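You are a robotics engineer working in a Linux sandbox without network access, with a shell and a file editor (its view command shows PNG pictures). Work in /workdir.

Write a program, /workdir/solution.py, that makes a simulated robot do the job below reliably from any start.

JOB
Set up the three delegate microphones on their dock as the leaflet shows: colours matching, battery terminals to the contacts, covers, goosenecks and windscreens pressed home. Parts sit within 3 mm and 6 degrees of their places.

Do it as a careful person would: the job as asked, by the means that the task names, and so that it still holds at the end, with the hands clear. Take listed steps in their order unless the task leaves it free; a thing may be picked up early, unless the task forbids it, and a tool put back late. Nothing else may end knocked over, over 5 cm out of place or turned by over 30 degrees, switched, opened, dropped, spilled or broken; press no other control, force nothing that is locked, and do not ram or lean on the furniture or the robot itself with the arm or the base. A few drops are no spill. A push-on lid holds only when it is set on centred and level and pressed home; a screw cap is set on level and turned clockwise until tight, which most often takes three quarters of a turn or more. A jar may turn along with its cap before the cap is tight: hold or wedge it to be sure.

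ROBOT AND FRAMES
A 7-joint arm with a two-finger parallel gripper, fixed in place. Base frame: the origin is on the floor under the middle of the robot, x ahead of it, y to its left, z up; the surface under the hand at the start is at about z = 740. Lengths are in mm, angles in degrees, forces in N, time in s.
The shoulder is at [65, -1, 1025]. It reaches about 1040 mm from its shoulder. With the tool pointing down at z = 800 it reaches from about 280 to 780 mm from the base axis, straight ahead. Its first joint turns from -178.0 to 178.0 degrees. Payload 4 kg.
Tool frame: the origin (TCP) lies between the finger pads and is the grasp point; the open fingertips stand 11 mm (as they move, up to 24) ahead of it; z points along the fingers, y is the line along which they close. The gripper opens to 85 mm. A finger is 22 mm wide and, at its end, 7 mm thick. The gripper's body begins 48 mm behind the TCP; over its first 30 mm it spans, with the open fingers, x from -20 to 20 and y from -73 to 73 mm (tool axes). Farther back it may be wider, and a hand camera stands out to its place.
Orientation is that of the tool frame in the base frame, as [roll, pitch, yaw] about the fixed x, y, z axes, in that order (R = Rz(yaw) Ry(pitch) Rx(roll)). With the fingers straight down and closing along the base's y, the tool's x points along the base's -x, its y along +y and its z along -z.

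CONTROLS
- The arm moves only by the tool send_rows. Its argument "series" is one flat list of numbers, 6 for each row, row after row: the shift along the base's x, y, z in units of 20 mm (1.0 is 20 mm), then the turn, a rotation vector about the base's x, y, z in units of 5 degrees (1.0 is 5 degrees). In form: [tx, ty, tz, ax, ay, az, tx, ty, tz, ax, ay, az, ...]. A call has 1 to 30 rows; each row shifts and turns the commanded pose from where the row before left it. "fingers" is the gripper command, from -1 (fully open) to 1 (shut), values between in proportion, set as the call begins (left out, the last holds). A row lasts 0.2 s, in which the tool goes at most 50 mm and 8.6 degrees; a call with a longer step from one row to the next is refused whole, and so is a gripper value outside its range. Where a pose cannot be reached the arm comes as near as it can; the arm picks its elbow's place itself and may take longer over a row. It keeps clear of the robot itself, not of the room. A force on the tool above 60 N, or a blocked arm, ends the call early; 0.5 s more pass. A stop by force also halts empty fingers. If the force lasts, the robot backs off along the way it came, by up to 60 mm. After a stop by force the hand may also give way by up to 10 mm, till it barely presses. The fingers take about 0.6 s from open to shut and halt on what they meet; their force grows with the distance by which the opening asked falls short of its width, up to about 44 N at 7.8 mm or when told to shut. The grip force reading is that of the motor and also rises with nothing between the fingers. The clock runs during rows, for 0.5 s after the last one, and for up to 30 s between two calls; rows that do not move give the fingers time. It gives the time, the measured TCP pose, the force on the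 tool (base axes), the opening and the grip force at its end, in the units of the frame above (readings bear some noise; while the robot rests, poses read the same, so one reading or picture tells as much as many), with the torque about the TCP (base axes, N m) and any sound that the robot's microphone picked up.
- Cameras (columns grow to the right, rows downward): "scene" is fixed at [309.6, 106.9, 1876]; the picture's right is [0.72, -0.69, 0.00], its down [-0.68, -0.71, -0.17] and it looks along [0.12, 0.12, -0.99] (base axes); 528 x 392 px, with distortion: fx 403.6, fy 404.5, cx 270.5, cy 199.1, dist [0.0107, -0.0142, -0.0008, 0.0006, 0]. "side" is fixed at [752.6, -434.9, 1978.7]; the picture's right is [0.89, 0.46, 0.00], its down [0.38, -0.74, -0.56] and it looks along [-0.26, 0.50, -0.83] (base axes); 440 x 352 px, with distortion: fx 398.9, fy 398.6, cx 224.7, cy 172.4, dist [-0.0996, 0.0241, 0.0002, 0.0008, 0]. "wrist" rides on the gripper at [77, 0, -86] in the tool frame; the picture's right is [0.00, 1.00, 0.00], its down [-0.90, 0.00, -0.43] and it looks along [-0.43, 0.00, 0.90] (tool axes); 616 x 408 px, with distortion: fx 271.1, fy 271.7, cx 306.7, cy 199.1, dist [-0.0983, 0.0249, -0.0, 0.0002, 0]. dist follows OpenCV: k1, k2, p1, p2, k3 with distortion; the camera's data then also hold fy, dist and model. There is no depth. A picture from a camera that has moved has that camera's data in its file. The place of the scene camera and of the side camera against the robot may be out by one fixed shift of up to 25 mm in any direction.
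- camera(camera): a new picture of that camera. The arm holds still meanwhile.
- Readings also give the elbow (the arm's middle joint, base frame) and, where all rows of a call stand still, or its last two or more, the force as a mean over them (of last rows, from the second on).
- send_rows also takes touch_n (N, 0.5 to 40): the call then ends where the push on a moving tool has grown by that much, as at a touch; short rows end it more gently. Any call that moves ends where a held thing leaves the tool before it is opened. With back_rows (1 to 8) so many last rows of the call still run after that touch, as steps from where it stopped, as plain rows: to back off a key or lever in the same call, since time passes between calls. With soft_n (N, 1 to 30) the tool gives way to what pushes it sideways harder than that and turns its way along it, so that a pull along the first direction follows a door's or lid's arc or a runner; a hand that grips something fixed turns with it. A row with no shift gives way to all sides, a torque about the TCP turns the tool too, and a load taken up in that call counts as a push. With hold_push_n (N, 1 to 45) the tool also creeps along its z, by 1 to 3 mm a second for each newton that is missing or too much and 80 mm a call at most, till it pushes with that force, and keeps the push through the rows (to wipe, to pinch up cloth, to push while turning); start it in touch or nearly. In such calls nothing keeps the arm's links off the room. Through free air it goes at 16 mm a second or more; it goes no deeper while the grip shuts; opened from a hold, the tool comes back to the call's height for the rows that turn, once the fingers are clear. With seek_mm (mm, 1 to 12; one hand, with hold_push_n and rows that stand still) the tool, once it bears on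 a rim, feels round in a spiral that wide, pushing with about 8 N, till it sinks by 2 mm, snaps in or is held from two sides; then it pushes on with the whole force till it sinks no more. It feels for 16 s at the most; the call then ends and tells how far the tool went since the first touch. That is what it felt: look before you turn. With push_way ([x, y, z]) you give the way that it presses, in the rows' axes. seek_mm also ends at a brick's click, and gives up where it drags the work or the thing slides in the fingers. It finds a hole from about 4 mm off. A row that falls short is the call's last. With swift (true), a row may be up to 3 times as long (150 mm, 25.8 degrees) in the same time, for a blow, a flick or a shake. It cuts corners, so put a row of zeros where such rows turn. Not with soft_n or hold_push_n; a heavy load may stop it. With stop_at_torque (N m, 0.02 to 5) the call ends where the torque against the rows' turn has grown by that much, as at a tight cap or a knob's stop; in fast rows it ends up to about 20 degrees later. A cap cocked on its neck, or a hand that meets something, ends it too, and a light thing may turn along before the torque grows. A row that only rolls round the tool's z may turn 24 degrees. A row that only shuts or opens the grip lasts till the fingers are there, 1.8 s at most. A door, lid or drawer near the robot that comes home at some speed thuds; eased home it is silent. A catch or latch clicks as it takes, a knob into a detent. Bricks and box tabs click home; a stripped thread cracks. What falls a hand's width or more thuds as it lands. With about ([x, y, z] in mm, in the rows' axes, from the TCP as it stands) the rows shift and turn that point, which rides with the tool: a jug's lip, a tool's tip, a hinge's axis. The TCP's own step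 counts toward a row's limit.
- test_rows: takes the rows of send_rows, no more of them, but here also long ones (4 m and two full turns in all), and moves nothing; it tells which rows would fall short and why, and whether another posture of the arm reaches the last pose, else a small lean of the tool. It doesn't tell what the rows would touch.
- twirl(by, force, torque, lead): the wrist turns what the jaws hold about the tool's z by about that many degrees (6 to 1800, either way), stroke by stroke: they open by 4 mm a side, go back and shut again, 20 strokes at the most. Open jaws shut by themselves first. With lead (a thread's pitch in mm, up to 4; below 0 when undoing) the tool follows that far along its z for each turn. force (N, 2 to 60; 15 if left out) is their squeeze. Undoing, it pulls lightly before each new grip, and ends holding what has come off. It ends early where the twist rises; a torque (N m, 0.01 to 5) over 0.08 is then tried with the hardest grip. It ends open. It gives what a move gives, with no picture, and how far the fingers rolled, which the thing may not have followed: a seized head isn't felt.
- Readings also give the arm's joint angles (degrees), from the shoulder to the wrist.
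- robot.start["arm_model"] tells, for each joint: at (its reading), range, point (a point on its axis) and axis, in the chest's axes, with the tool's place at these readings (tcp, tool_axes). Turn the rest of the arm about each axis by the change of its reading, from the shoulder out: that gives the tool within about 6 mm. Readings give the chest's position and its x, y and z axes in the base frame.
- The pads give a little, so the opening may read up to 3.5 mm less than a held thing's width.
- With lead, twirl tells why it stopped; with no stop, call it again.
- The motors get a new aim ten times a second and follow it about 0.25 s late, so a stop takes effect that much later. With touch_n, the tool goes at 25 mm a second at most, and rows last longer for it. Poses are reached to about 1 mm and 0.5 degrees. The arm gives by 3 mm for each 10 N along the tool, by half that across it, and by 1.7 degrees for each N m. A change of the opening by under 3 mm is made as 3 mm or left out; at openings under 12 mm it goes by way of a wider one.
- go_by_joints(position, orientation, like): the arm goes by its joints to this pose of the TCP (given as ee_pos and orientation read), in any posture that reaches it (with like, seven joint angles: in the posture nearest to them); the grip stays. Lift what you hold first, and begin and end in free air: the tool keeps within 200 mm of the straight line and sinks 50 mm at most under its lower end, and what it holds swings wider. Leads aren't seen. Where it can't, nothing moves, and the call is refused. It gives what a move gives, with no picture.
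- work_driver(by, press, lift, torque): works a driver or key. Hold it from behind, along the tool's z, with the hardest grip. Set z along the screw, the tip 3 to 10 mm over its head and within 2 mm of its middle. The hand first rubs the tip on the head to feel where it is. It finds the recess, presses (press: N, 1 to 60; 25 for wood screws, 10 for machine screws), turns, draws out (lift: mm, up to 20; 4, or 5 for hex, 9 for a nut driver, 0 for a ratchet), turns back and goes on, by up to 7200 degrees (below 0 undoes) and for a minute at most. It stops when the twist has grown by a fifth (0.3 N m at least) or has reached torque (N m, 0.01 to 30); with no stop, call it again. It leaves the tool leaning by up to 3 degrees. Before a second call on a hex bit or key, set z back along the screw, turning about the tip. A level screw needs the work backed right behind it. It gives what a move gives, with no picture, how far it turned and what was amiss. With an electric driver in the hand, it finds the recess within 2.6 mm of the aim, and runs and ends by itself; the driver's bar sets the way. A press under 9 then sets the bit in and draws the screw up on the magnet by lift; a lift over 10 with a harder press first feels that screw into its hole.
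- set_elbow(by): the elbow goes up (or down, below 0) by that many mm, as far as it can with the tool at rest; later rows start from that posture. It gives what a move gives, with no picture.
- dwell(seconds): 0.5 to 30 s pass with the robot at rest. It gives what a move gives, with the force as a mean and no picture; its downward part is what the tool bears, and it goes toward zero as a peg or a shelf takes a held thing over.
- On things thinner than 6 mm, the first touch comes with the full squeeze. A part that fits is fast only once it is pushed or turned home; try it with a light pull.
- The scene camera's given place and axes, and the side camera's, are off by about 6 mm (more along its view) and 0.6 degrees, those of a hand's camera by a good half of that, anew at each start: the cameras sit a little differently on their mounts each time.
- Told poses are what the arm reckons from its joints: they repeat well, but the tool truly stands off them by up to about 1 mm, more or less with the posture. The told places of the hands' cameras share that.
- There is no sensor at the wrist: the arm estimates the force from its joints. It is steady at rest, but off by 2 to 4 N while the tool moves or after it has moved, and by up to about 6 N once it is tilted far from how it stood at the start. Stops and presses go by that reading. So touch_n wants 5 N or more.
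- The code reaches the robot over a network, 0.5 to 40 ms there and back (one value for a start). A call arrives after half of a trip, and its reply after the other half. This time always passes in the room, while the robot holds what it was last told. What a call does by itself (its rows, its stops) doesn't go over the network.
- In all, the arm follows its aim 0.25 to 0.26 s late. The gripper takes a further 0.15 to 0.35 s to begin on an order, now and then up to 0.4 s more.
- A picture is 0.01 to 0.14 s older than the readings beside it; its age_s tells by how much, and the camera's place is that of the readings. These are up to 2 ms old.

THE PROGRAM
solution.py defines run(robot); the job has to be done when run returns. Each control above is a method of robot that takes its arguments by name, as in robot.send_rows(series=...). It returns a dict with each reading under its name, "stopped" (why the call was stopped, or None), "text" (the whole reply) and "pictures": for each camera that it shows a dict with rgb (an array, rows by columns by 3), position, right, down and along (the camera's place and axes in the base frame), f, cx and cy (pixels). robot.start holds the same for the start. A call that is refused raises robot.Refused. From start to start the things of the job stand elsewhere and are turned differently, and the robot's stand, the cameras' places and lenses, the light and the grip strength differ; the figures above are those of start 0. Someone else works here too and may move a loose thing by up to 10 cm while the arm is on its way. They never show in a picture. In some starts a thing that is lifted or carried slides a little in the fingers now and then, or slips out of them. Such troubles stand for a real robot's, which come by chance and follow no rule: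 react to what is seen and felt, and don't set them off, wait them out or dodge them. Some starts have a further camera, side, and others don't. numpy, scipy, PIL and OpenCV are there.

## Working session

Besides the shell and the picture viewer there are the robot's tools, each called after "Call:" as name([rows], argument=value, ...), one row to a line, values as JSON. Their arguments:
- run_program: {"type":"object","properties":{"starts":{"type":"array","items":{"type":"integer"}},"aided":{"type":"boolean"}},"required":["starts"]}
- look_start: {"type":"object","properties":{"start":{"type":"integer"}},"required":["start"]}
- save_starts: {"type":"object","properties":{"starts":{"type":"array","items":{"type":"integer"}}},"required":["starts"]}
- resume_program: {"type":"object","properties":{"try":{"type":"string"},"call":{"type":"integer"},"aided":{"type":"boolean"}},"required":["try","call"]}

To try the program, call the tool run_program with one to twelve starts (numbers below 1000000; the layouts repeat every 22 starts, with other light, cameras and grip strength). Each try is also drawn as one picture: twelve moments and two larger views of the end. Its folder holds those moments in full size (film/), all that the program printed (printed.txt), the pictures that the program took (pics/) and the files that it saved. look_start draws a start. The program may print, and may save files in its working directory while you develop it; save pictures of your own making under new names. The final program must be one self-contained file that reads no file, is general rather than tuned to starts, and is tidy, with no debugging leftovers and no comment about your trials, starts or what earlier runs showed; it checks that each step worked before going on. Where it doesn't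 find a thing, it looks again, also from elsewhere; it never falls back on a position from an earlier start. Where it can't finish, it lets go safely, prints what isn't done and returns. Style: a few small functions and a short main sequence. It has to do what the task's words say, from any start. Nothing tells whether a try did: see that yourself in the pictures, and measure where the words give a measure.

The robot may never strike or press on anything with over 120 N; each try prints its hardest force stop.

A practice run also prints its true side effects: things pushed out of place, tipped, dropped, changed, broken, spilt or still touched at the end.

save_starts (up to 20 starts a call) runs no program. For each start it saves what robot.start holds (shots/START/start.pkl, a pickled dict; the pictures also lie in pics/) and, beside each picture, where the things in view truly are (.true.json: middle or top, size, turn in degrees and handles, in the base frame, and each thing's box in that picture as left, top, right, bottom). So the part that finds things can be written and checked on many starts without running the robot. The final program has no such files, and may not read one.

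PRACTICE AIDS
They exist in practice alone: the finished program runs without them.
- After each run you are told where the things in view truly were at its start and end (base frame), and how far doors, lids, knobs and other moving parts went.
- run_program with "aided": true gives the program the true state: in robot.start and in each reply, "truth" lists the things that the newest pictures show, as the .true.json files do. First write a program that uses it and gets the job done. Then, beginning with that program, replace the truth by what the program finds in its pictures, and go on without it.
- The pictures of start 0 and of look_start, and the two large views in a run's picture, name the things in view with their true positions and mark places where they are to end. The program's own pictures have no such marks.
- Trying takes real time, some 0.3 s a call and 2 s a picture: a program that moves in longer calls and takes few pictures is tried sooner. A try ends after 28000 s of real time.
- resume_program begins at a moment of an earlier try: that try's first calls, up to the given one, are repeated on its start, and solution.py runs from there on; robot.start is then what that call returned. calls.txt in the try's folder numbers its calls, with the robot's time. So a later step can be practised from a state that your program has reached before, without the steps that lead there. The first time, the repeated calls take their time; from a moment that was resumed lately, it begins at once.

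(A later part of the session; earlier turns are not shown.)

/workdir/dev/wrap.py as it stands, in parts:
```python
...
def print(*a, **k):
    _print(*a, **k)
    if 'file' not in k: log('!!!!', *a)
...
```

Call:
run_program(starts=[2200,2201,2202,2203,2204,2205,2206,2207,2208,2209,2210])

```text
start 2200: the program ran to its end; ended at 1014 s after 518 calls; force stops 0; side effects: none; picture: runs/023_start2200/film.png
truly, at the start (base frame, mm): charging dock middle [497.0, 249.0, 751.0], turned -45.0 degrees; delegate unit middle [372.0, 449.0, 758.0], turned -47.0 degrees; block battery middle [466.0, 31.0, 749.0], turned -166.0 degrees; name plate middle [748.0, 16.0, 778.0], turned -45.0 degrees; delegate unit middle [261.0, 666.0, 758.0], turned -169.0 degrees; block battery middle [301.0, 228.0, 749.0], turned -62.0 degrees; name plate middle [652.0, 112.0, 778.0], turned -45.0 degrees; delegate unit middle [217.0, 475.0, 758.0], turned -29.0 degrees; block battery middle [345.0, 161.0, 749.0], turned 125.0 degrees; name plate middle [700.0, 64.0, 778.0], turned -45.0 degrees; battery cover middle [26.0, 444.0, 747.0], turned 54.0 degrees; gooseneck middle [745.0, 108.0, 837.0], turned 45.0 degrees; foam windscreen middle [633.0, 26.0, 753.0], turned -74.0 degrees; battery cover middle [221.0, 289.0, 747.0], turned 155.0 degrees; gooseneck middle [793.0, 60.0, 837.0], turned 45.0 degrees; foam windscreen middle [659.0, -65.0, 753.0], turned -119.0 degrees
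truly, at the end (base frame, mm): charging dock middle [497.0, 249.0, 751.0], turned -45.0 degrees; delegate unit middle [434.0, 320.0, 772.0], turned -45.0 degrees; block battery middle [434.0, 321.0, 776.0], turned -45.0 degrees; name plate middle [392.0, 279.0, 798.0], turned -45.0 degrees; delegate unit middle [500.0, 252.0, 772.0], turned -45.0 degrees; block battery middle [571.0, 186.0, 776.0], turned -46.0 degrees; name plate middle [458.0, 211.0, 798.0], turned -45.0 degrees; delegate unit middle [568.0, 185.0, 772.0], turned -45.0 degrees; block battery middle [502.0, 253.0, 776.0], turned -44.0 degrees; name plate middle [526.0, 143.0, 798.0], turned -45.0 degrees; battery cover middle [435.0, 321.0, 793.0], turned -46.0 degrees; gooseneck middle [471.0, 356.0, 857.0], turned 75.0 degrees; foam windscreen middle [471.0, 356.0, 934.0], turned 160.0 degrees; battery cover middle [502.0, 254.0, 793.0], turned 135.0 degrees; gooseneck middle [537.0, 289.0, 857.0], turned 82.0 degrees; foam windscreen middle [537.0, 289.0, 934.0], turned -125.0 degrees
unit (green): the fingers did not close on it
cover (red): it slipped in the fingers
gooseneck (red): it slipped in the fingers
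All three microphones are set up.

start 2201: the program ran to its end; ended at 1080 s after 537 calls; force stops 0; side effects: none; picture: runs/023_start2201/film.png
truly, at the start (base frame, mm): charging dock middle [518.0, 275.0, 751.0], turned -49.0 degrees; delegate unit middle [407.0, 482.0, 758.0], turned -46.0 degrees; block battery middle [530.0, -37.0, 749.0], turned 10.0 degrees; name plate middle [757.0, 15.0, 778.0], turned -52.0 degrees; delegate unit middle [238.0, 664.0, 758.0], turned -127.0 degrees; block battery middle [306.0, 280.0, 749.0], turned 68.0 degrees; name plate middle [672.0, 122.0, 778.0], turned -52.0 degrees; delegate unit middle [320.0, 518.0, 758.0], turned -42.0 degrees; block battery middle [509.0, 482.0, 749.0], turned 134.0 degrees; name plate middle [714.0, 69.0, 778.0], turned -52.0 degrees; battery cover middle [205.0, 553.0, 747.0], turned -1.0 degrees; gooseneck middle [764.0, 108.0, 837.0], turned 38.0 degrees; foam windscreen middle [596.0, 73.0, 753.0], turned -151.0 degrees; battery cover middle [194.0, 288.0, 747.0], turned 130.0 degrees; gooseneck middle [806.0, 55.0, 837.0], turned 38.0 degrees; foam windscreen middle [432.0, 146.0, 753.0], turned 74.0 degrees
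truly, at the end (base frame, mm): charging dock middle [518.0, 275.0, 751.0], turned -49.0 degrees; delegate unit middle [461.0, 350.0, 772.0], turned -49.0 degrees; block battery middle [464.0, 351.0, 776.0], turned -49.0 degrees; name plate middle [416.0, 312.0, 798.0], turned -49.0 degrees; delegate unit middle [521.0, 278.0, 772.0], turned -50.0 degrees; block battery middle [585.0, 207.0, 776.0], turned -49.0 degrees; name plate middle [475.0, 239.0, 798.0], turned -50.0 degrees; delegate unit middle [582.0, 205.0, 772.0], turned -50.0 degrees; block battery middle [524.0, 279.0, 776.0], turned -49.0 degrees; name plate middle [538.0, 167.0, 798.0], turned -50.0 degrees; battery cover middle [463.0, 351.0, 793.0], turned -50.0 degrees; gooseneck middle [501.0, 384.0, 857.0], turned 76.0 degrees; foam windscreen middle [501.0, 384.0, 934.0], turned 153.0 degrees; battery cover middle [522.0, 279.0, 793.0], turned 130.0 degrees; gooseneck middle [561.0, 312.0, 857.0], turned 62.0 degrees; foam windscreen middle [561.0, 312.0, 934.0], turned -138.0 degrees
unit (green): it slipped in the fingers
unit (green): it slipped in the fingers
windscreen (green): it does not go in
plate (green): it slipped in the fingers
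plate (blue): it is not where it was
All three microphones are set up.

start 2202: the program ran to its end; ended at 860 s after 457 calls; force stops 0; side effects: none; picture: runs/023_start2202/film.png
truly, at the start (base frame, mm): charging dock middle [505.0, 51.0, 751.0], turned -90.0 degrees; delegate unit middle [539.0, 264.0, 758.0], turned 89.0 degrees; block battery middle [639.0, 95.0, 749.0], turned -16.0 degrees; name plate middle [473.0, -282.0, 778.0], turned -90.0 degrees; delegate unit middle [475.0, 487.0, 758.0], turned 22.0 degrees; block battery middle [377.0, -226.0, 749.0], turned 173.0 degrees; name plate middle [474.0, -146.0, 778.0], turned -90.0 degrees; delegate unit middle [542.0, 351.0, 758.0], turned -91.0 degrees; block battery middle [368.0, 221.0, 749.0], turned 136.0 degrees; name plate middle [473.0, -214.0, 778.0], turned -90.0 degrees; battery cover middle [370.0, 480.0, 747.0], turned -24.0 degrees; gooseneck middle [536.0, -215.0, 837.0], turned 0.0 degrees; foam windscreen middle [640.0, -393.0, 753.0], turned -61.0 degrees; battery cover middle [280.0, 189.0, 747.0], turned 30.0 degrees; gooseneck middle [536.0, -283.0, 837.0], turned 0.0 degrees; foam windscreen middle [291.0, 109.0, 753.0], turned 139.0 degrees
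truly, at the end (base frame, mm): charging dock middle [505.0, 51.0, 751.0], turned -90.0 degrees; delegate unit middle [510.0, 147.0, 772.0], turned -90.0 degrees; block battery middle [511.0, 52.0, 776.0], turned -91.0 degrees; name plate middle [451.0, 146.0, 798.0], turned -90.0 degrees; delegate unit middle [510.0, 52.0, 772.0], turned -90.0 degrees; block battery middle [512.0, -44.0, 776.0], turned -91.0 degrees; name plate middle [450.0, 52.0, 798.0], turned -90.0 degrees; delegate unit middle [510.0, -43.0, 772.0], turned -90.0 degrees; block battery middle [512.0, 147.0, 776.0], turned -90.0 degrees; name plate middle [449.0, -43.0, 798.0], turned -90.0 degrees; battery cover middle [512.0, 147.0, 793.0], turned -90.0 degrees; gooseneck middle [562.0, 147.0, 857.0], turned 19.0 degrees; foam windscreen middle [562.0, 147.0, 934.0], turned 145.0 degrees; battery cover middle [512.0, 52.0, 793.0], turned -90.0 degrees; gooseneck middle [562.0, 52.0, 857.0], turned 63.0 degrees; foam windscreen middle [562.0, 52.0, 934.0], turned 167.0 degrees
All three microphones are set up.

start 2203: the program ran to its end; ended at 902 s after 466 calls; force stops 0; side effects: none; picture: runs/023_start2203/film.png
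truly, at the start (base frame, mm): charging dock middle [461.0, -88.0, 751.0], turned -79.0 degrees; delegate unit middle [534.0, 124.0, 758.0], turned -85.0 degrees; block battery middle [306.0, -26.0, 749.0], turned 149.0 degrees; name plate middle [573.0, -494.0, 778.0], turned -68.0 degrees; delegate unit middle [598.0, 393.0, 758.0], turned -63.0 degrees; block battery middle [618.0, -23.0, 749.0], turned -49.0 degrees; name plate middle [522.0, -368.0, 778.0], turned -68.0 degrees; delegate unit middle [602.0, 236.0, 758.0], turned -65.0 degrees; block battery middle [306.0, 179.0, 749.0], turned 133.0 degrees; name plate middle [547.0, -431.0, 778.0], turned -68.0 degrees; battery cover middle [442.0, 352.0, 747.0], turned 2.0 degrees; gooseneck middle [606.0, -407.0, 837.0], turned 22.0 degrees; foam windscreen middle [329.0, -324.0, 753.0], turned 142.0 degrees; battery cover middle [340.0, 342.0, 747.0], turned -104.0 degrees; gooseneck middle [632.0, -470.0, 837.0], turned 22.0 degrees; foam windscreen middle [417.0, -326.0, 753.0], turned 164.0 degrees
truly, at the end (base frame, mm): charging dock middle [461.0, -88.0, 751.0], turned -79.0 degrees; delegate unit middle [449.0, 6.0, 772.0], turned -79.0 degrees; block battery middle [470.0, -87.0, 776.0], turned -80.0 degrees; name plate middle [391.0, -4.0, 798.0], turned -79.0 degrees; delegate unit middle [467.0, -87.0, 772.0], turned -79.0 degrees; block battery middle [450.0, 7.0, 776.0], turned -79.0 degrees; name plate middle [407.0, -97.0, 798.0], turned -79.0 degrees; delegate unit middle [482.0, -180.0, 772.0], turned -79.0 degrees; block battery middle [485.0, -179.0, 776.0], turned -79.0 degrees; name plate middle [424.0, -190.0, 798.0], turned -79.0 degrees; battery cover middle [451.0, 7.0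, 793.0], turned -79.0 degrees; gooseneck middle [500.0, 16.0, 857.0], turned 74.0 degrees; foam windscreen middle [500.0, 16.0, 934.0], turned 105.0 degrees; battery cover middle [469.0, -87.0, 793.0], turned -79.0 degrees; gooseneck middle [518.0, -78.0, 857.0], turned 68.0 degrees; foam windscreen middle [518.0, -78.0, 934.0], turned -149.0 degrees
All three microphones are set up.

start 2204: the program ran to its end; ended at 875 s after 492 calls; force stops 0; side effects: none; picture: runs/023_start2204/film.png
truly, at the start (base frame, mm): charging dock middle [515.0, -111.0, 751.0], turned -84.0 degrees; delegate unit middle [479.0, 121.0, 758.0], turned -98.0 degrees; block battery middle [333.0, -213.0, 749.0], turned 67.0 degrees; name plate middle [528.0, -480.0, 778.0], turned -109.0 degrees; delegate unit middle [702.0, 245.0, 758.0], turned -81.0 degrees; block battery middle [335.0, -90.0, 749.0], turned 173.0 degrees; name plate middle [573.0, -352.0, 778.0], turned -109.0 degrees; delegate unit middle [513.0, 246.0, 758.0], turned -76.0 degrees; block battery middle [377.0, -359.0, 749.0], turned -72.0 degrees; name plate middle [550.0, -416.0, 778.0], turned -109.0 degrees; battery cover middle [357.0, 290.0, 747.0], turned 57.0 degrees; gooseneck middle [610.0, -437.0, 837.0], turned -19.0 degrees; foam windscreen middle [317.0, -317.0, 753.0], turned -172.0 degrees; battery cover middle [349.0, 168.0, 747.0], turned 89.0 degrees; gooseneck middle [587.0, -501.0, 837.0], turned -19.0 degrees; foam windscreen middle [270.0, -120.0, 753.0], turned 121.0 degrees
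truly, at the end (base frame, mm): charging dock middle [515.0, -111.0, 751.0], turned -84.0 degrees; delegate unit middle [511.0, -16.0, 772.0], turned -84.0 degrees; block battery middle [533.0, -206.0, 776.0], turned -84.0 degrees; name plate middle [450.0, -22.0, 798.0], turned -84.0 degrees; delegate unit middle [520.0, -111.0, 772.0], turned -84.0 degrees; block battery middle [523.0, -112.0, 776.0], turned -85.0 degrees; name plate middle [461.0, -116.0, 798.0], turned -84.0 degrees; delegate unit middle [530.0, -206.0, 772.0], turned -84.0 degrees; block battery middle [513.0, -16.0, 776.0], turned -85.0 degrees; name plate middle [470.0, -214.0, 798.0], turned -84.0 degrees; battery cover middle [513.0, -16.0, 793.0], turned 96.0 degrees; gooseneck middle [562.0, -11.0, 857.0], turned 27.0 degrees; foam windscreen middle [562.0, -11.0, 934.0], turned 114.0 degrees; battery cover middle [522.0, -111.0, 793.0], turned 96.0 degrees; gooseneck middle [572.0, -106.0, 857.0], turned 28.0 degrees; foam windscreen middle [572.0, -106.0, 934.0], turned -127.0 degrees
All three microphones are set up.

start 2205: the program ran to its end; ended at 878 s after 479 calls; force stops 1, the hardest at 60 N; side effects: none; picture: runs/023_start2205/film.png
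truly, at the start (base frame, mm): charging dock middle [398.0, 367.0, 751.0], turned 41.0 degrees; delegate unit middle [331.0, 566.0, 758.0], turned -51.0 degrees; block battery middle [353.0, 145.0, 749.0], turned -115.0 degrees; name plate middle [613.0, 125.0, 778.0], turned -28.0 degrees; delegate unit middle [108.0, 753.0, 758.0], turned -163.0 degrees; block battery middle [191.0, 402.0, 749.0], turned -147.0 degrees; name plate middle [493.0, 189.0, 778.0], turned -28.0 degrees; delegate unit middle [228.0, 645.0, 758.0], turned -59.0 degrees; block battery middle [242.0, 246.0, 749.0], turned -162.0 degrees; name plate middle [553.0, 157.0, 778.0], turned -28.0 degrees; battery cover middle [2.0, 489.0, 747.0], turned 135.0 degrees; gooseneck middle [583.0, 213.0, 837.0], turned 62.0 degrees; foam windscreen middle [480.0, 79.0, 753.0], turned -59.0 degrees; battery cover middle [101.0, 397.0, 747.0], turned -158.0 degrees; gooseneck middle [643.0, 181.0, 837.0], turned 62.0 degrees; foam windscreen middle [517.0, 21.0, 753.0], turned 139.0 degrees
truly, at the end (base frame, mm): charging dock middle [398.0, 367.0, 751.0], turned 41.0 degrees; delegate unit middle [322.0, 310.0, 772.0], turned 41.0 degrees; block battery middle [321.0, 311.0, 776.0], turned 41.0 degrees; name plate middle [361.0, 264.0, 798.0], turned 41.0 degrees; delegate unit middle [395.0, 373.0, 772.0], turned 41.0 degrees; block battery middle [466.0, 436.0, 776.0], turned 41.0 degrees; name plate middle [435.0, 327.0, 798.0], turned 41.0 degrees; delegate unit middle [467.0, 433.0, 772.0], turned 40.0 degrees; block battery middle [393.0, 374.0, 776.0], turned 40.0 degrees; name plate middle [507.0, 387.0, 798.0], turned 40.0 degrees; battery cover middle [321.0, 311.0, 793.0], turned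 -139.0 degrees; gooseneck middle [288.0, 349.0, 857.0], turned 109.0 degrees; foam windscreen middle [288.0, 349.0, 934.0], turned -34.0 degrees; battery cover middle [393.0, 374.0, 793.0], turned -139.0 degrees; gooseneck middle [361.0, 412.0, 857.0], turned 69.0 degrees; foam windscreen middle [361.0, 412.0, 934.0], turned -43.0 degrees
unit (green): it slipped in the fingers
unit (green): it slipped in the fingers
All three microphones are set up.

start 2206: the program ran to its end; ended at 883 s after 467 calls; force stops 0; side effects: none; picture: runs/023_start2206/film.png
truly, at the start (base frame, mm): charging dock middle [470.0, 330.0, 751.0], turned -49.0 degrees; delegate unit middle [300.0, 522.0, 758.0], turned -59.0 degrees; block battery middle [420.0, 140.0, 749.0], turned 105.0 degrees; name plate middle [761.0, 58.0, 778.0], turned -42.0 degrees; delegate unit middle [75.0, 513.0, 758.0], turned -1.0 degrees; block battery middle [566.0, 145.0, 749.0], turned -149.0 degrees; name plate middle [660.0, 149.0, 778.0], turned -42.0 degrees; delegate unit middle [172.0, 636.0, 758.0], turned -92.0 degrees; block battery middle [663.0, 340.0, 749.0], turned 137.0 degrees; name plate middle [710.0, 104.0, 778.0], turned -42.0 degrees; battery cover middle [451.0, 600.0, 747.0], turned 80.0 degrees; gooseneck middle [752.0, 151.0, 837.0], turned 48.0 degrees; foam windscreen middle [576.0, 33.0, 753.0], turned -86.0 degrees; battery cover middle [166.0, 429.0, 747.0], turned -69.0 degrees; gooseneck middle [803.0, 105.0, 837.0], turned 48.0 degrees; foam windscreen middle [360.0, 181.0, 753.0], turned -163.0 degrees
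truly, at the end (base frame, mm): charging dock middle [470.0, 330.0, 751.0], turned -49.0 degrees; delegate unit middle [412.0, 405.0, 772.0], turned -49.0 degrees; block battery middle [414.0, 406.0, 776.0], turned -48.0 degrees; name plate middle [367.0, 366.0, 798.0], turned -49.0 degrees; delegate unit middle [474.0, 334.0, 772.0], turned -49.0 degrees; block battery middle [537.0, 264.0, 776.0], turned -48.0 degrees; name plate middle [427.0, 295.0, 798.0], turned -49.0 degrees; delegate unit middle [536.0, 263.0, 772.0], turned -49.0 degrees; block battery middle [475.0, 335.0, 776.0], turned -49.0 degrees; name plate middle [490.0, 222.0, 798.0], turned -49.0 degrees; battery cover middle [414.0, 406.0, 793.0], turned 131.0 degrees; gooseneck middle [451.0, 439.0, 857.0], turned 80.0 degrees; foam windscreen middle [451.0, 439.0, 934.0], turned 158.0 degrees; battery cover middle [476.0, 335.0, 793.0], turned -49.0 degrees; gooseneck middle [514.0, 368.0, 857.0], turned 78.0 degrees; foam windscreen middle [514.0, 368.0, 934.0], turned -109.0 degrees
unit (red): it is not where it was
plate (red): it is not where it was
All three microphones are set up.

start 2207: the program ran to its end; ended at 964 s after 500 calls; force stops 0; side effects: none; picture: runs/023_start2207/film.png
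truly, at the start (base frame, mm): charging dock middle [540.0, -203.0, 751.0], turned -100.0 degrees; delegate unit middle [525.0, 11.0, 758.0], turned -96.0 degrees; block battery middle [336.0, -429.0, 749.0], turned 78.0 degrees; name plate middle [466.0, -568.0, 778.0], turned -91.0 degrees; delegate unit middle [694.0, 173.0, 758.0], turned -116.0 degrees; block battery middle [368.0, -276.0, 749.0], turned 2.0 degrees; name plate middle [469.0, -432.0, 778.0], turned -91.0 degrees; delegate unit middle [528.0, 115.0, 758.0], turned -95.0 degrees; block battery middle [295.0, -370.0, 749.0], turned 79.0 degrees; name plate middle [468.0, -500.0, 778.0], turned -91.0 degrees; battery cover middle [288.0, 96.0, 747.0], turned -73.0 degrees; gooseneck middle [531.0, -502.0, 837.0], turned -1.0 degrees; foam windscreen middle [323.0, -525.0, 753.0], turned 97.0 degrees; battery cover middle [344.0, 242.0, 747.0], turned -70.0 degrees; gooseneck middle [529.0, -570.0, 837.0], turned -1.0 degrees; foam windscreen middle [320.0, -613.0, 753.0], turned -58.0 degrees
truly, at the end (base frame, mm): charging dock middle [540.0, -203.0, 751.0], turned -100.0 degrees; delegate unit middle [562.0, -109.0, 772.0], turned -100.0 degrees; block battery middle [544.0, -204.0, 776.0], turned -99.0 degrees; name plate middle [503.0, -99.0, 798.0], turned -100.0 degrees; delegate unit middle [543.0, -203.0, 772.0], turned -99.0 degrees; block battery middle [563.0, -109.0, 776.0], turned -101.0 degrees; name plate middle [483.0, -194.0, 798.0], turned -99.0 degrees; delegate unit middle [530.0, -296.0, 772.0], turned -100.0 degrees; block battery middle [531.0, -297.0, 776.0], turned -100.0 degrees; name plate middle [469.0, -286.0, 798.0], turned -100.0 degrees; battery cover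 middle [564.0, -109.0, 793.0], turned -100.0 degrees; gooseneck middle [613.0, -118.0, 857.0], turned 48.0 degrees; foam windscreen middle [613.0, -118.0, 934.0], turned 84.0 degrees; battery cover middle [545.0, -203.0, 793.0], turned -99.0 degrees; gooseneck middle [595.0, -211.0, 857.0], turned 25.0 degrees; foam windscreen middle [595.0, -211.0, 934.0], turned -175.0 degrees
cover (green): it slipped in the fingers
cover (blue): the fingers did not close on it
All three microphones are set up.

start 2208: the program ran to its end; ended at 885 s after 463 calls; force stops 0; side effects: none; picture: runs/023_start2208/film.png
truly, at the start (base frame, mm): charging dock middle [519.0, 283.0, 751.0], turned -39.0 degrees; delegate unit middle [424.0, 496.0, 758.0], turned -46.0 degrees; block battery middle [478.0, 82.0, 749.0], turned 173.0 degrees; name plate middle [725.0, -23.0, 778.0], turned -59.0 degrees; delegate unit middle [199.0, 600.0, 758.0], turned -85.0 degrees; block battery middle [236.0, 363.0, 749.0], turned 163.0 degrees; name plate middle [655.0, 93.0, 778.0], turned -59.0 degrees; delegate unit middle [299.0, 491.0, 758.0], turned 137.0 degrees; block battery middle [546.0, 43.0, 749.0], turned -118.0 degrees; name plate middle [690.0, 35.0, 778.0], turned -59.0 degrees; battery cover middle [160.0, 426.0, 747.0], turned 151.0 degrees; gooseneck middle [744.0, 68.0, 837.0], turned 31.0 degrees; foam windscreen middle [677.0, -151.0, 753.0], turned -74.0 degrees; battery cover middle [157.0, 302.0, 747.0], turned -39.0 degrees; gooseneck middle [779.0, 9.0, 837.0], turned 31.0 degrees; foam windscreen middle [782.0, 175.0, 753.0], turned -110.0 degrees
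truly, at the end (base frame, mm): charging dock middle [519.0, 283.0, 751.0], turned -39.0 degrees; delegate unit middle [449.0, 347.0, 772.0], turned -39.0 degrees; block battery middle [598.0, 229.0, 776.0], turned -38.0 degrees; name plate middle [410.0, 299.0, 798.0], turned -39.0 degrees; delegate unit middle [523.0, 287.0, 772.0], turned -39.0 degrees; block battery middle [451.0, 349.0, 776.0], turned -39.0 degrees; name plate middle [487.0, 241.0, 798.0], turned -39.0 degrees; delegate unit middle [597.0, 228.0, 772.0], turned -39.0 degrees; block battery middle [525.0, 288.0, 776.0], turned -39.0 degrees; name plate middle [559.0, 181.0, 798.0], turned -39.0 degrees; battery cover middle [451.0, 348.0, 793.0], turned 141.0 degrees; gooseneck middle [482.0, 387.0, 857.0], turned 71.0 degrees; foam windscreen middle [482.0, 387.0, 934.0], turned 162.0 degrees; battery cover middle [524.0, 289.0, 793.0], turned -39.0 degrees; gooseneck middle [556.0, 328.0, 857.0], turned 74.0 degrees; foam windscreen middle [556.0, 328.0, 934.0], turned -114.0 degrees
All three microphones are set up.

start 2209: the program ran to its end; ended at 988 s after 503 calls; force stops 0; side effects: none; picture: runs/023_start2209/film.png
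truly, at the start (base frame, mm): charging dock middle [528.0, 276.0, 751.0], turned -49.0 degrees; delegate unit middle [390.0, 425.0, 758.0], turned 131.0 degrees; block battery middle [592.0, 44.0, 749.0], turned -174.0 degrees; name plate middle [739.0, -5.0, 778.0], turned -50.0 degrees; delegate unit middle [113.0, 603.0, 758.0], turned -164.0 degrees; block battery middle [384.0, 208.0, 749.0], turned -97.0 degrees; name plate middle [653.0, 100.0, 778.0], turned -50.0 degrees; delegate unit middle [401.0, 626.0, 758.0], turned -33.0 degrees; block battery middle [192.0, 355.0, 749.0], turned 108.0 degrees; name plate middle [696.0, 47.0, 778.0], turned -50.0 degrees; battery cover middle [310.0, 269.0, 747.0], turned -54.0 degrees; gooseneck middle [745.0, 88.0, 837.0], turned 40.0 degrees; foam windscreen middle [479.0, 36.0, 753.0], turned -6.0 degrees; battery cover middle [206.0, 255.0, 747.0], turned 32.0 degrees; gooseneck middle [788.0, 35.0, 837.0], turned 40.0 degrees; foam windscreen middle [946.0, 168.0, 753.0], turned -75.0 degrees
truly, at the end (base frame, mm): charging dock middle [528.0, 276.0, 751.0], turned -49.0 degrees; delegate unit middle [470.0, 352.0, 772.0], turned -49.0 degrees; block battery middle [596.0, 210.0, 776.0], turned -48.0 degrees; name plate middle [426.0, 314.0, 798.0], turned -49.0 degrees; delegate unit middle [533.0, 280.0, 772.0], turned -49.0 degrees; block battery middle [472.0, 354.0, 776.0], turned -50.0 degrees; name plate middle [488.0, 242.0, 798.0], turned -49.0 degrees; delegate unit middle [594.0, 209.0, 772.0], turned -49.0 degrees; block battery middle [534.0, 281.0, 776.0], turned -49.0 degrees; name plate middle [550.0, 169.0, 798.0], turned -49.0 degrees; battery cover middle [471.0, 353.0, 793.0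], turned -49.0 degrees; gooseneck middle [509.0, 386.0, 857.0], turned 84.0 degrees; foam windscreen middle [509.0, 386.0, 934.0], turned 150.0 degrees; battery cover middle [534.0, 281.0, 793.0], turned -49.0 degrees; gooseneck middle [572.0, 314.0, 857.0], turned 63.0 degrees; foam windscreen middle [572.0, 314.0, 934.0], turned -135.0 degrees
unit (red): it slipped in the fingers
unit (red): it slipped in the fingers
battery (blue): it slipped in the fingers
All three microphones are set up.

start 2210: the program ran to its end; ended at 898 s after 466 calls; force stops 0; side effects: none; picture: runs/023_start2210/film.png
truly, at the start (base frame, mm): charging dock middle [543.0, -147.0, 751.0], turned 92.0 degrees; delegate unit middle [586.0, 83.0, 758.0], turned -103.0 degrees; block battery middle [368.0, -509.0, 749.0], turned -106.0 degrees; name plate middle [477.0, -505.0, 778.0], turned -93.0 degrees; delegate unit middle [720.0, 301.0, 758.0], turned -105.0 degrees; block battery middle [384.0, -434.0, 749.0], turned -55.0 degrees; name plate middle [485.0, -370.0, 778.0], turned -93.0 degrees; delegate unit middle [546.0, 243.0, 758.0], turned -118.0 degrees; block battery middle [382.0, -299.0, 749.0], turned 78.0 degrees; name plate middle [481.0, -437.0, 778.0], turned -93.0 degrees; battery cover middle [416.0, 198.0, 747.0], turned -153.0 degrees; gooseneck middle [543.0, -441.0, 837.0], turned -3.0 degrees; foam windscreen middle [633.0, -444.0, 753.0], turned 2.0 degrees; battery cover middle [314.0, 155.0, 747.0], turned -137.0 degrees; gooseneck middle [539.0, -509.0, 837.0], turned -3.0 degrees; foam windscreen middle [352.0, -204.0, 753.0], turned 13.0 degrees
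truly, at the end (base frame, mm): charging dock middle [543.0, -147.0, 751.0], turned 92.0 degrees; delegate unit middle [543.0, -242.0, 772.0], turned 92.0 degrees; block battery middle [532.0, -52.0, 776.0], turned 93.0 degrees; name plate middle [602.0, -241.0, 798.0], turned 92.0 degrees; delegate unit middle [540.0, -147.0, 772.0], turned 92.0 degrees; block battery middle [542.0, -242.0, 776.0], turned 91.0 degrees; name plate middle [598.0, -146.0, 798.0], turned 92.0 degrees; delegate unit middle [535.0, -52.0, 772.0], turned 93.0 degrees; block battery middle [538.0, -147.0, 776.0], turned 92.0 degrees; name plate middle [596.0, -49.0, 798.0], turned 93.0 degrees; battery cover middle [541.0, -242.0, 793.0], turned 92.0 degrees; gooseneck middle [491.0, -244.0, 857.0], turned -3.0 degrees; foam windscreen middle [491.0, -244.0, 934.0], turned -124.0 degrees; battery cover middle [538.0, -147.0, 793.0], turned -88.0 degrees; gooseneck middle [488.0, -149.0, 857.0], turned 21.0 degrees; foam windscreen middle [488.0, -149.0, 934.0], turned -166.0 degrees
All three microphones are set up.
```

```bash
cd /workdir && ls runs/023_start2205 runs/023_start2205/film | head -40; ls runs/023_start2205/pics | tail -4; grep -n -i "force\|60 N" runs/023_start2205/calls.txt | cut -c1-260 | grep -v "changed by as much" | head; sed -n 1,3p runs/023_start2205/calls.txt | cut -c1-250
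```

```text
runs/023_start2205:
calls.txt
film
film.png
pics
printed.txt
solution.py

runs/023_start2205/film:
00_0s.png
01_26s.png
02_92s.png
03_128s.png
04_176s.png
05_222s.png
06_284s.png
07_356s.png
08_440s.png
09_575s.png
10_711s.png
11_878s.png
510_wrist.json
510_wrist.png
512_wrist.json
512_wrist.png
1 1.2 s send_rows
2 3.7 s send_rows
3 6.4 s send_rows
```

```bash
cd /workdir && cat > dev/ends.py <<'E'
# the last wrist view of each run (lower right of film.png), side by side
import sys,glob,cv2,numpy as np
ims=[]
for d in sorted(glob.glob(f'/workdir/runs/{sys.argv[1]}*')):
    f=cv2.imread(d+'/film.png'); s=sorted(glob.glob(d+'/film/*.png'))[-1]
    p=sorted(glob.glob(d+'/pics/*wrist.png'))[-1]
    im=cv2.imread(p); im=cv2.resize(im,(462,306)); cv2.putText(im,d.split('start')[-1],(5,20),0,.7,(0,255,255),2); ims.append(im)
while len(ims)%3: ims.append(0*ims[0])
cv2.imwrite('/workdir/v/a.png',np.vstack([np.hstack(ims[i:i+3]) for i in range(0,len(ims),3)]))
E
python dev/ends.py 023; python -c "
import cv2;print(cv2.imread('/workdir/runs/023_start2205/film/11_878s.png').shape)"; cat runs/023_start2205/printed.txt
```

```text
(400, 640, 3)
unit (green): it slipped in the fingers
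unit (green): it slipped in the fingers
All three microphones are set up.
```

View /workdir/v/a.png

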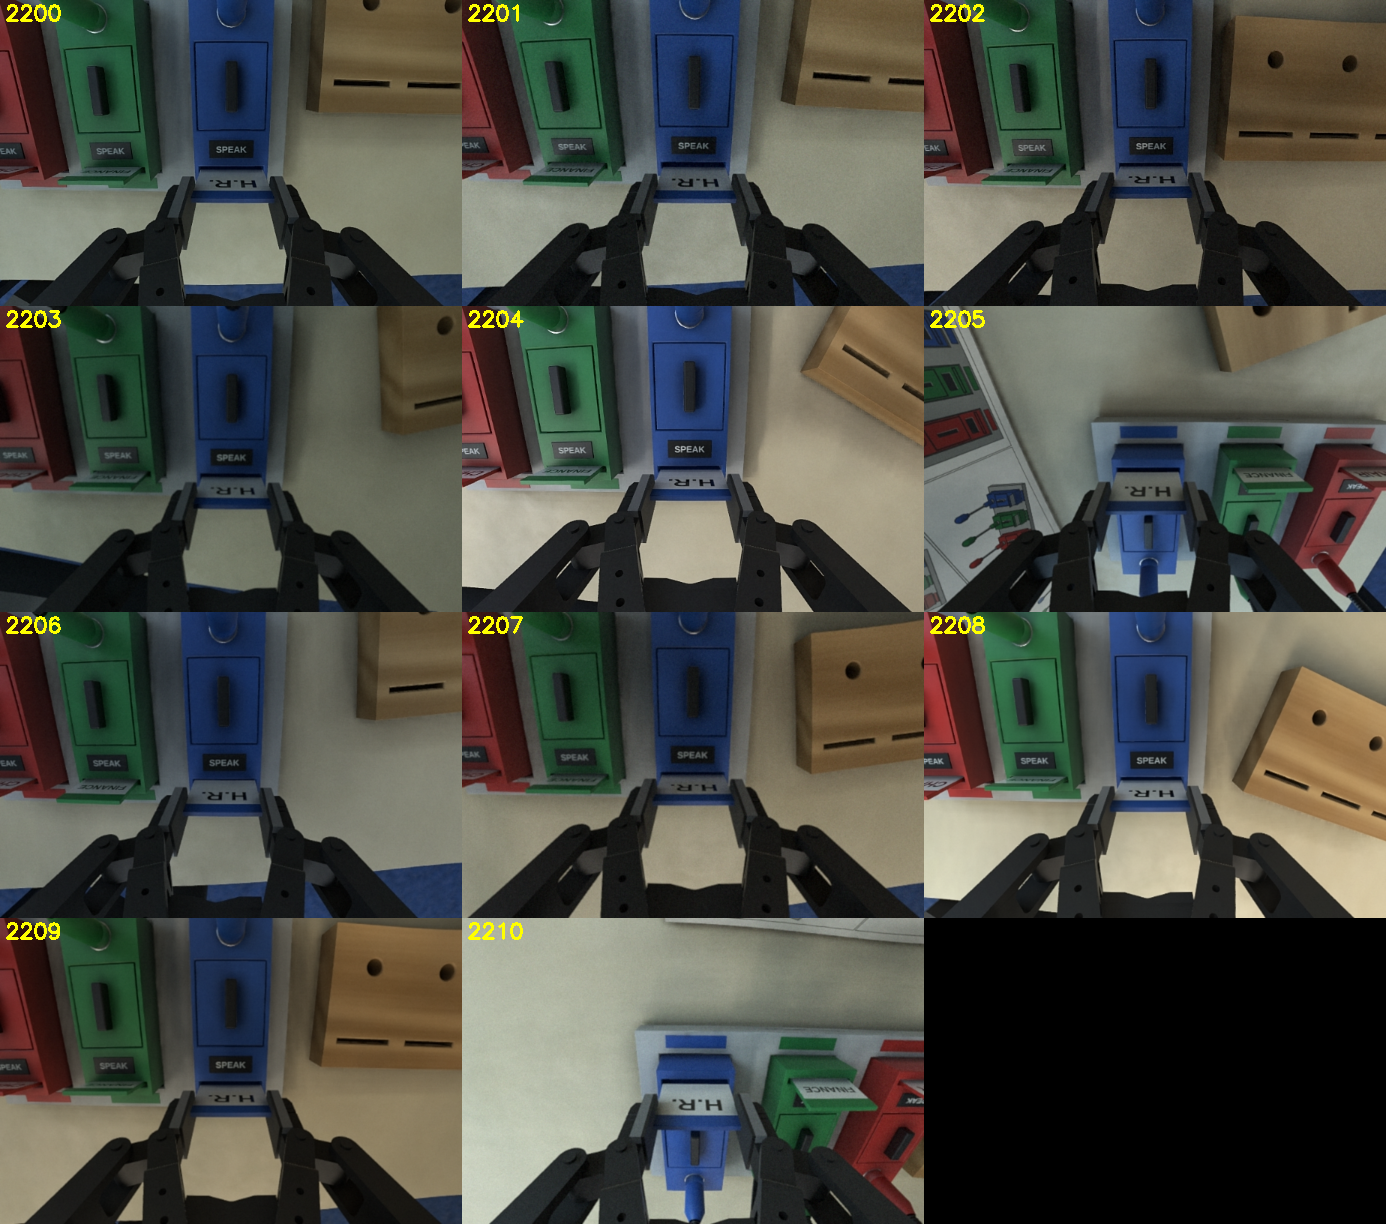

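```bash
cd /workdir && cat > dev/ends2.py <<'E'
# the wrist view at the end of each run (lower right of film.png), side by side
import sys,glob,cv2,numpy as np
ims=[]
for d in sorted(glob.glob(f'/workdir/runs/{sys.argv[1]}*')):
    f=cv2.imread(d+'/film.png'); im=cv2.resize(f[600:,640:],(480,300),interpolation=cv2.INTER_AREA); cv2.putText(im,d.split('start')[-1],(5,290),0,.7,(255,255,255),2); ims.append(im)
while len(ims)%3: ims.append(0*ims[0])
cv2.imwrite('/workdir/v/a.png',np.vstack([np.hstack(ims[i:i+3]) for i in range(0,len(ims),3)]))
E
python dev/ends2.py 023
```

```text
(no output)
```

View /workdir/v/a.png

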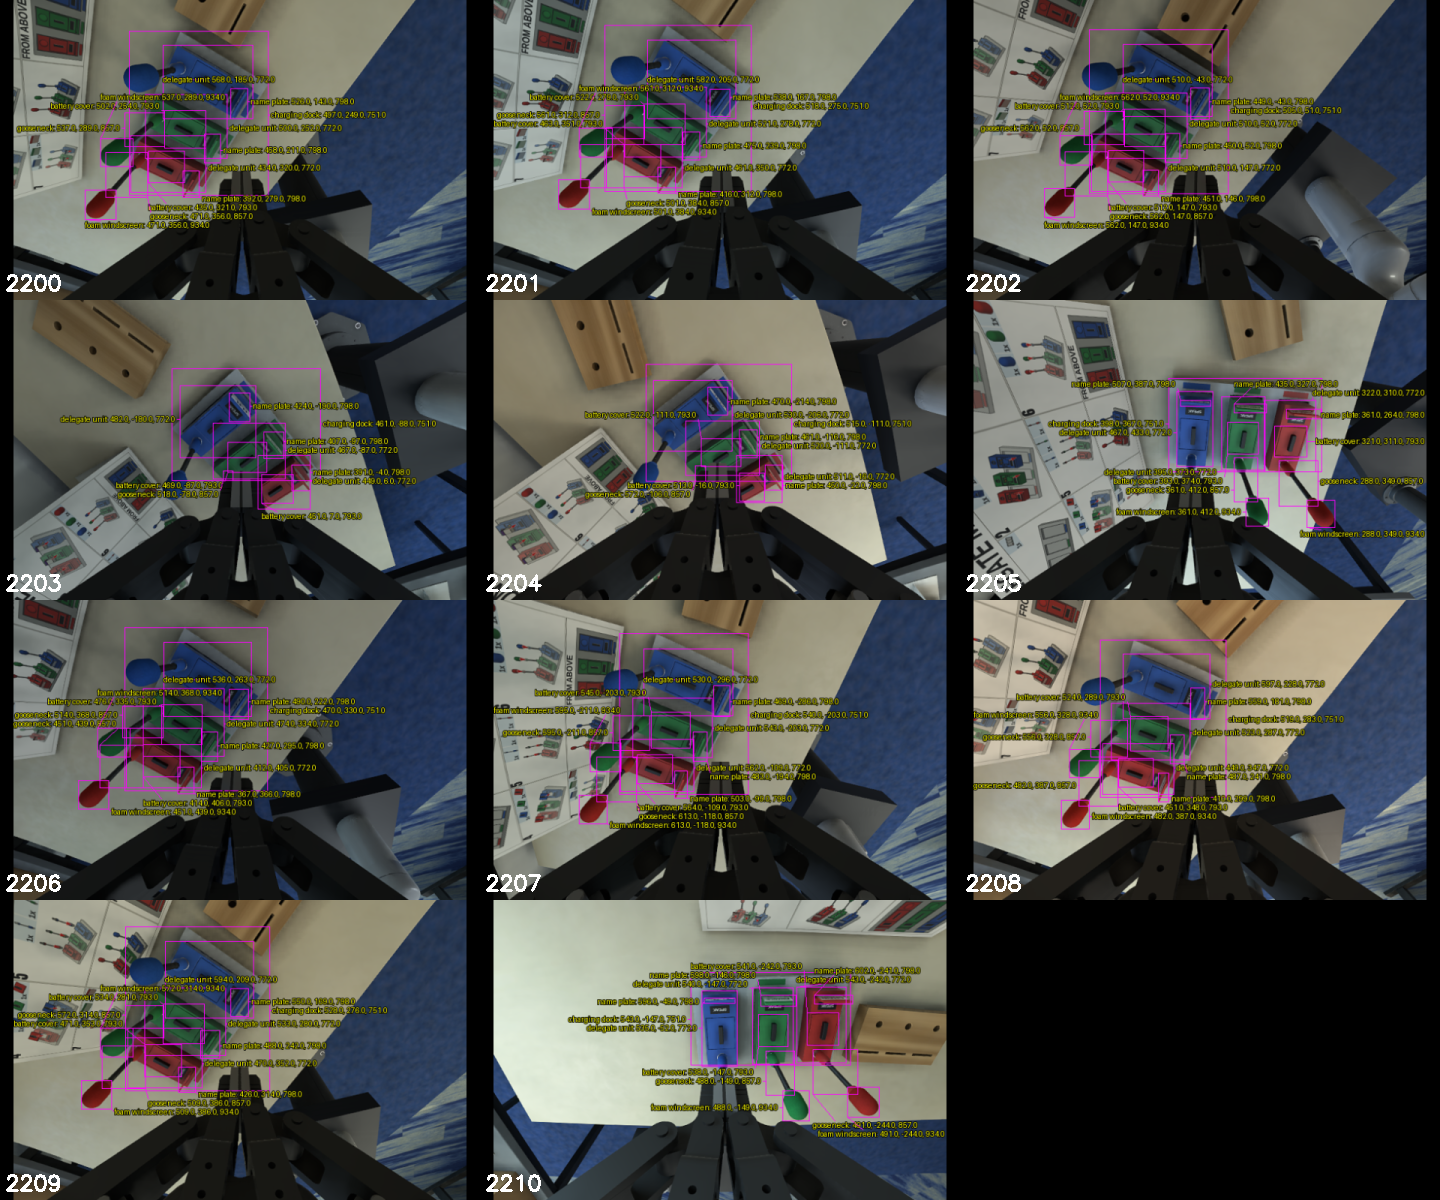

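```bash
cd /workdir && cp solution.py /tmp/final_023.py && cat > dev/ends3.py <<'E'
# the last of the program's wrist pictures that shows most of the blue windscreen's surroundings
import sys,glob,cv2,numpy as np
ims=[]
for r in sys.argv[1:]:
    d=glob.glob(f'/workdir/runs/*start{r}')[-1]; ps=sorted(glob.glob(d+'/pics/*wrist.png'))
    for p in (ps[-6],ps[-5],ps[-3]):
        im=cv2.resize(cv2.imread(p),(462,306)); cv2.putText(im,r+' '+p.split('/')[-1][:3],(5,20),0,.6,(0,255,255),2); ims.append(im)
cv2.imwrite('/workdir/v/a.png',np.vstack([np.hstack(ims[i:i+3]) for i in range(0,len(ims),3)]))
ims=[]
for r in sys.argv[1:]:
    d=glob.glob(f'/workdir/runs/*start{r}')[-1]; ims.append(cv2.imread(sorted(glob.glob(d+'/film/*.png'))[-1]))
cv2.imwrite('/workdir/v/b.png',np.hstack(ims))
E
python dev/ends3.py 2203 2205 2210
```

```text
(no output)
```

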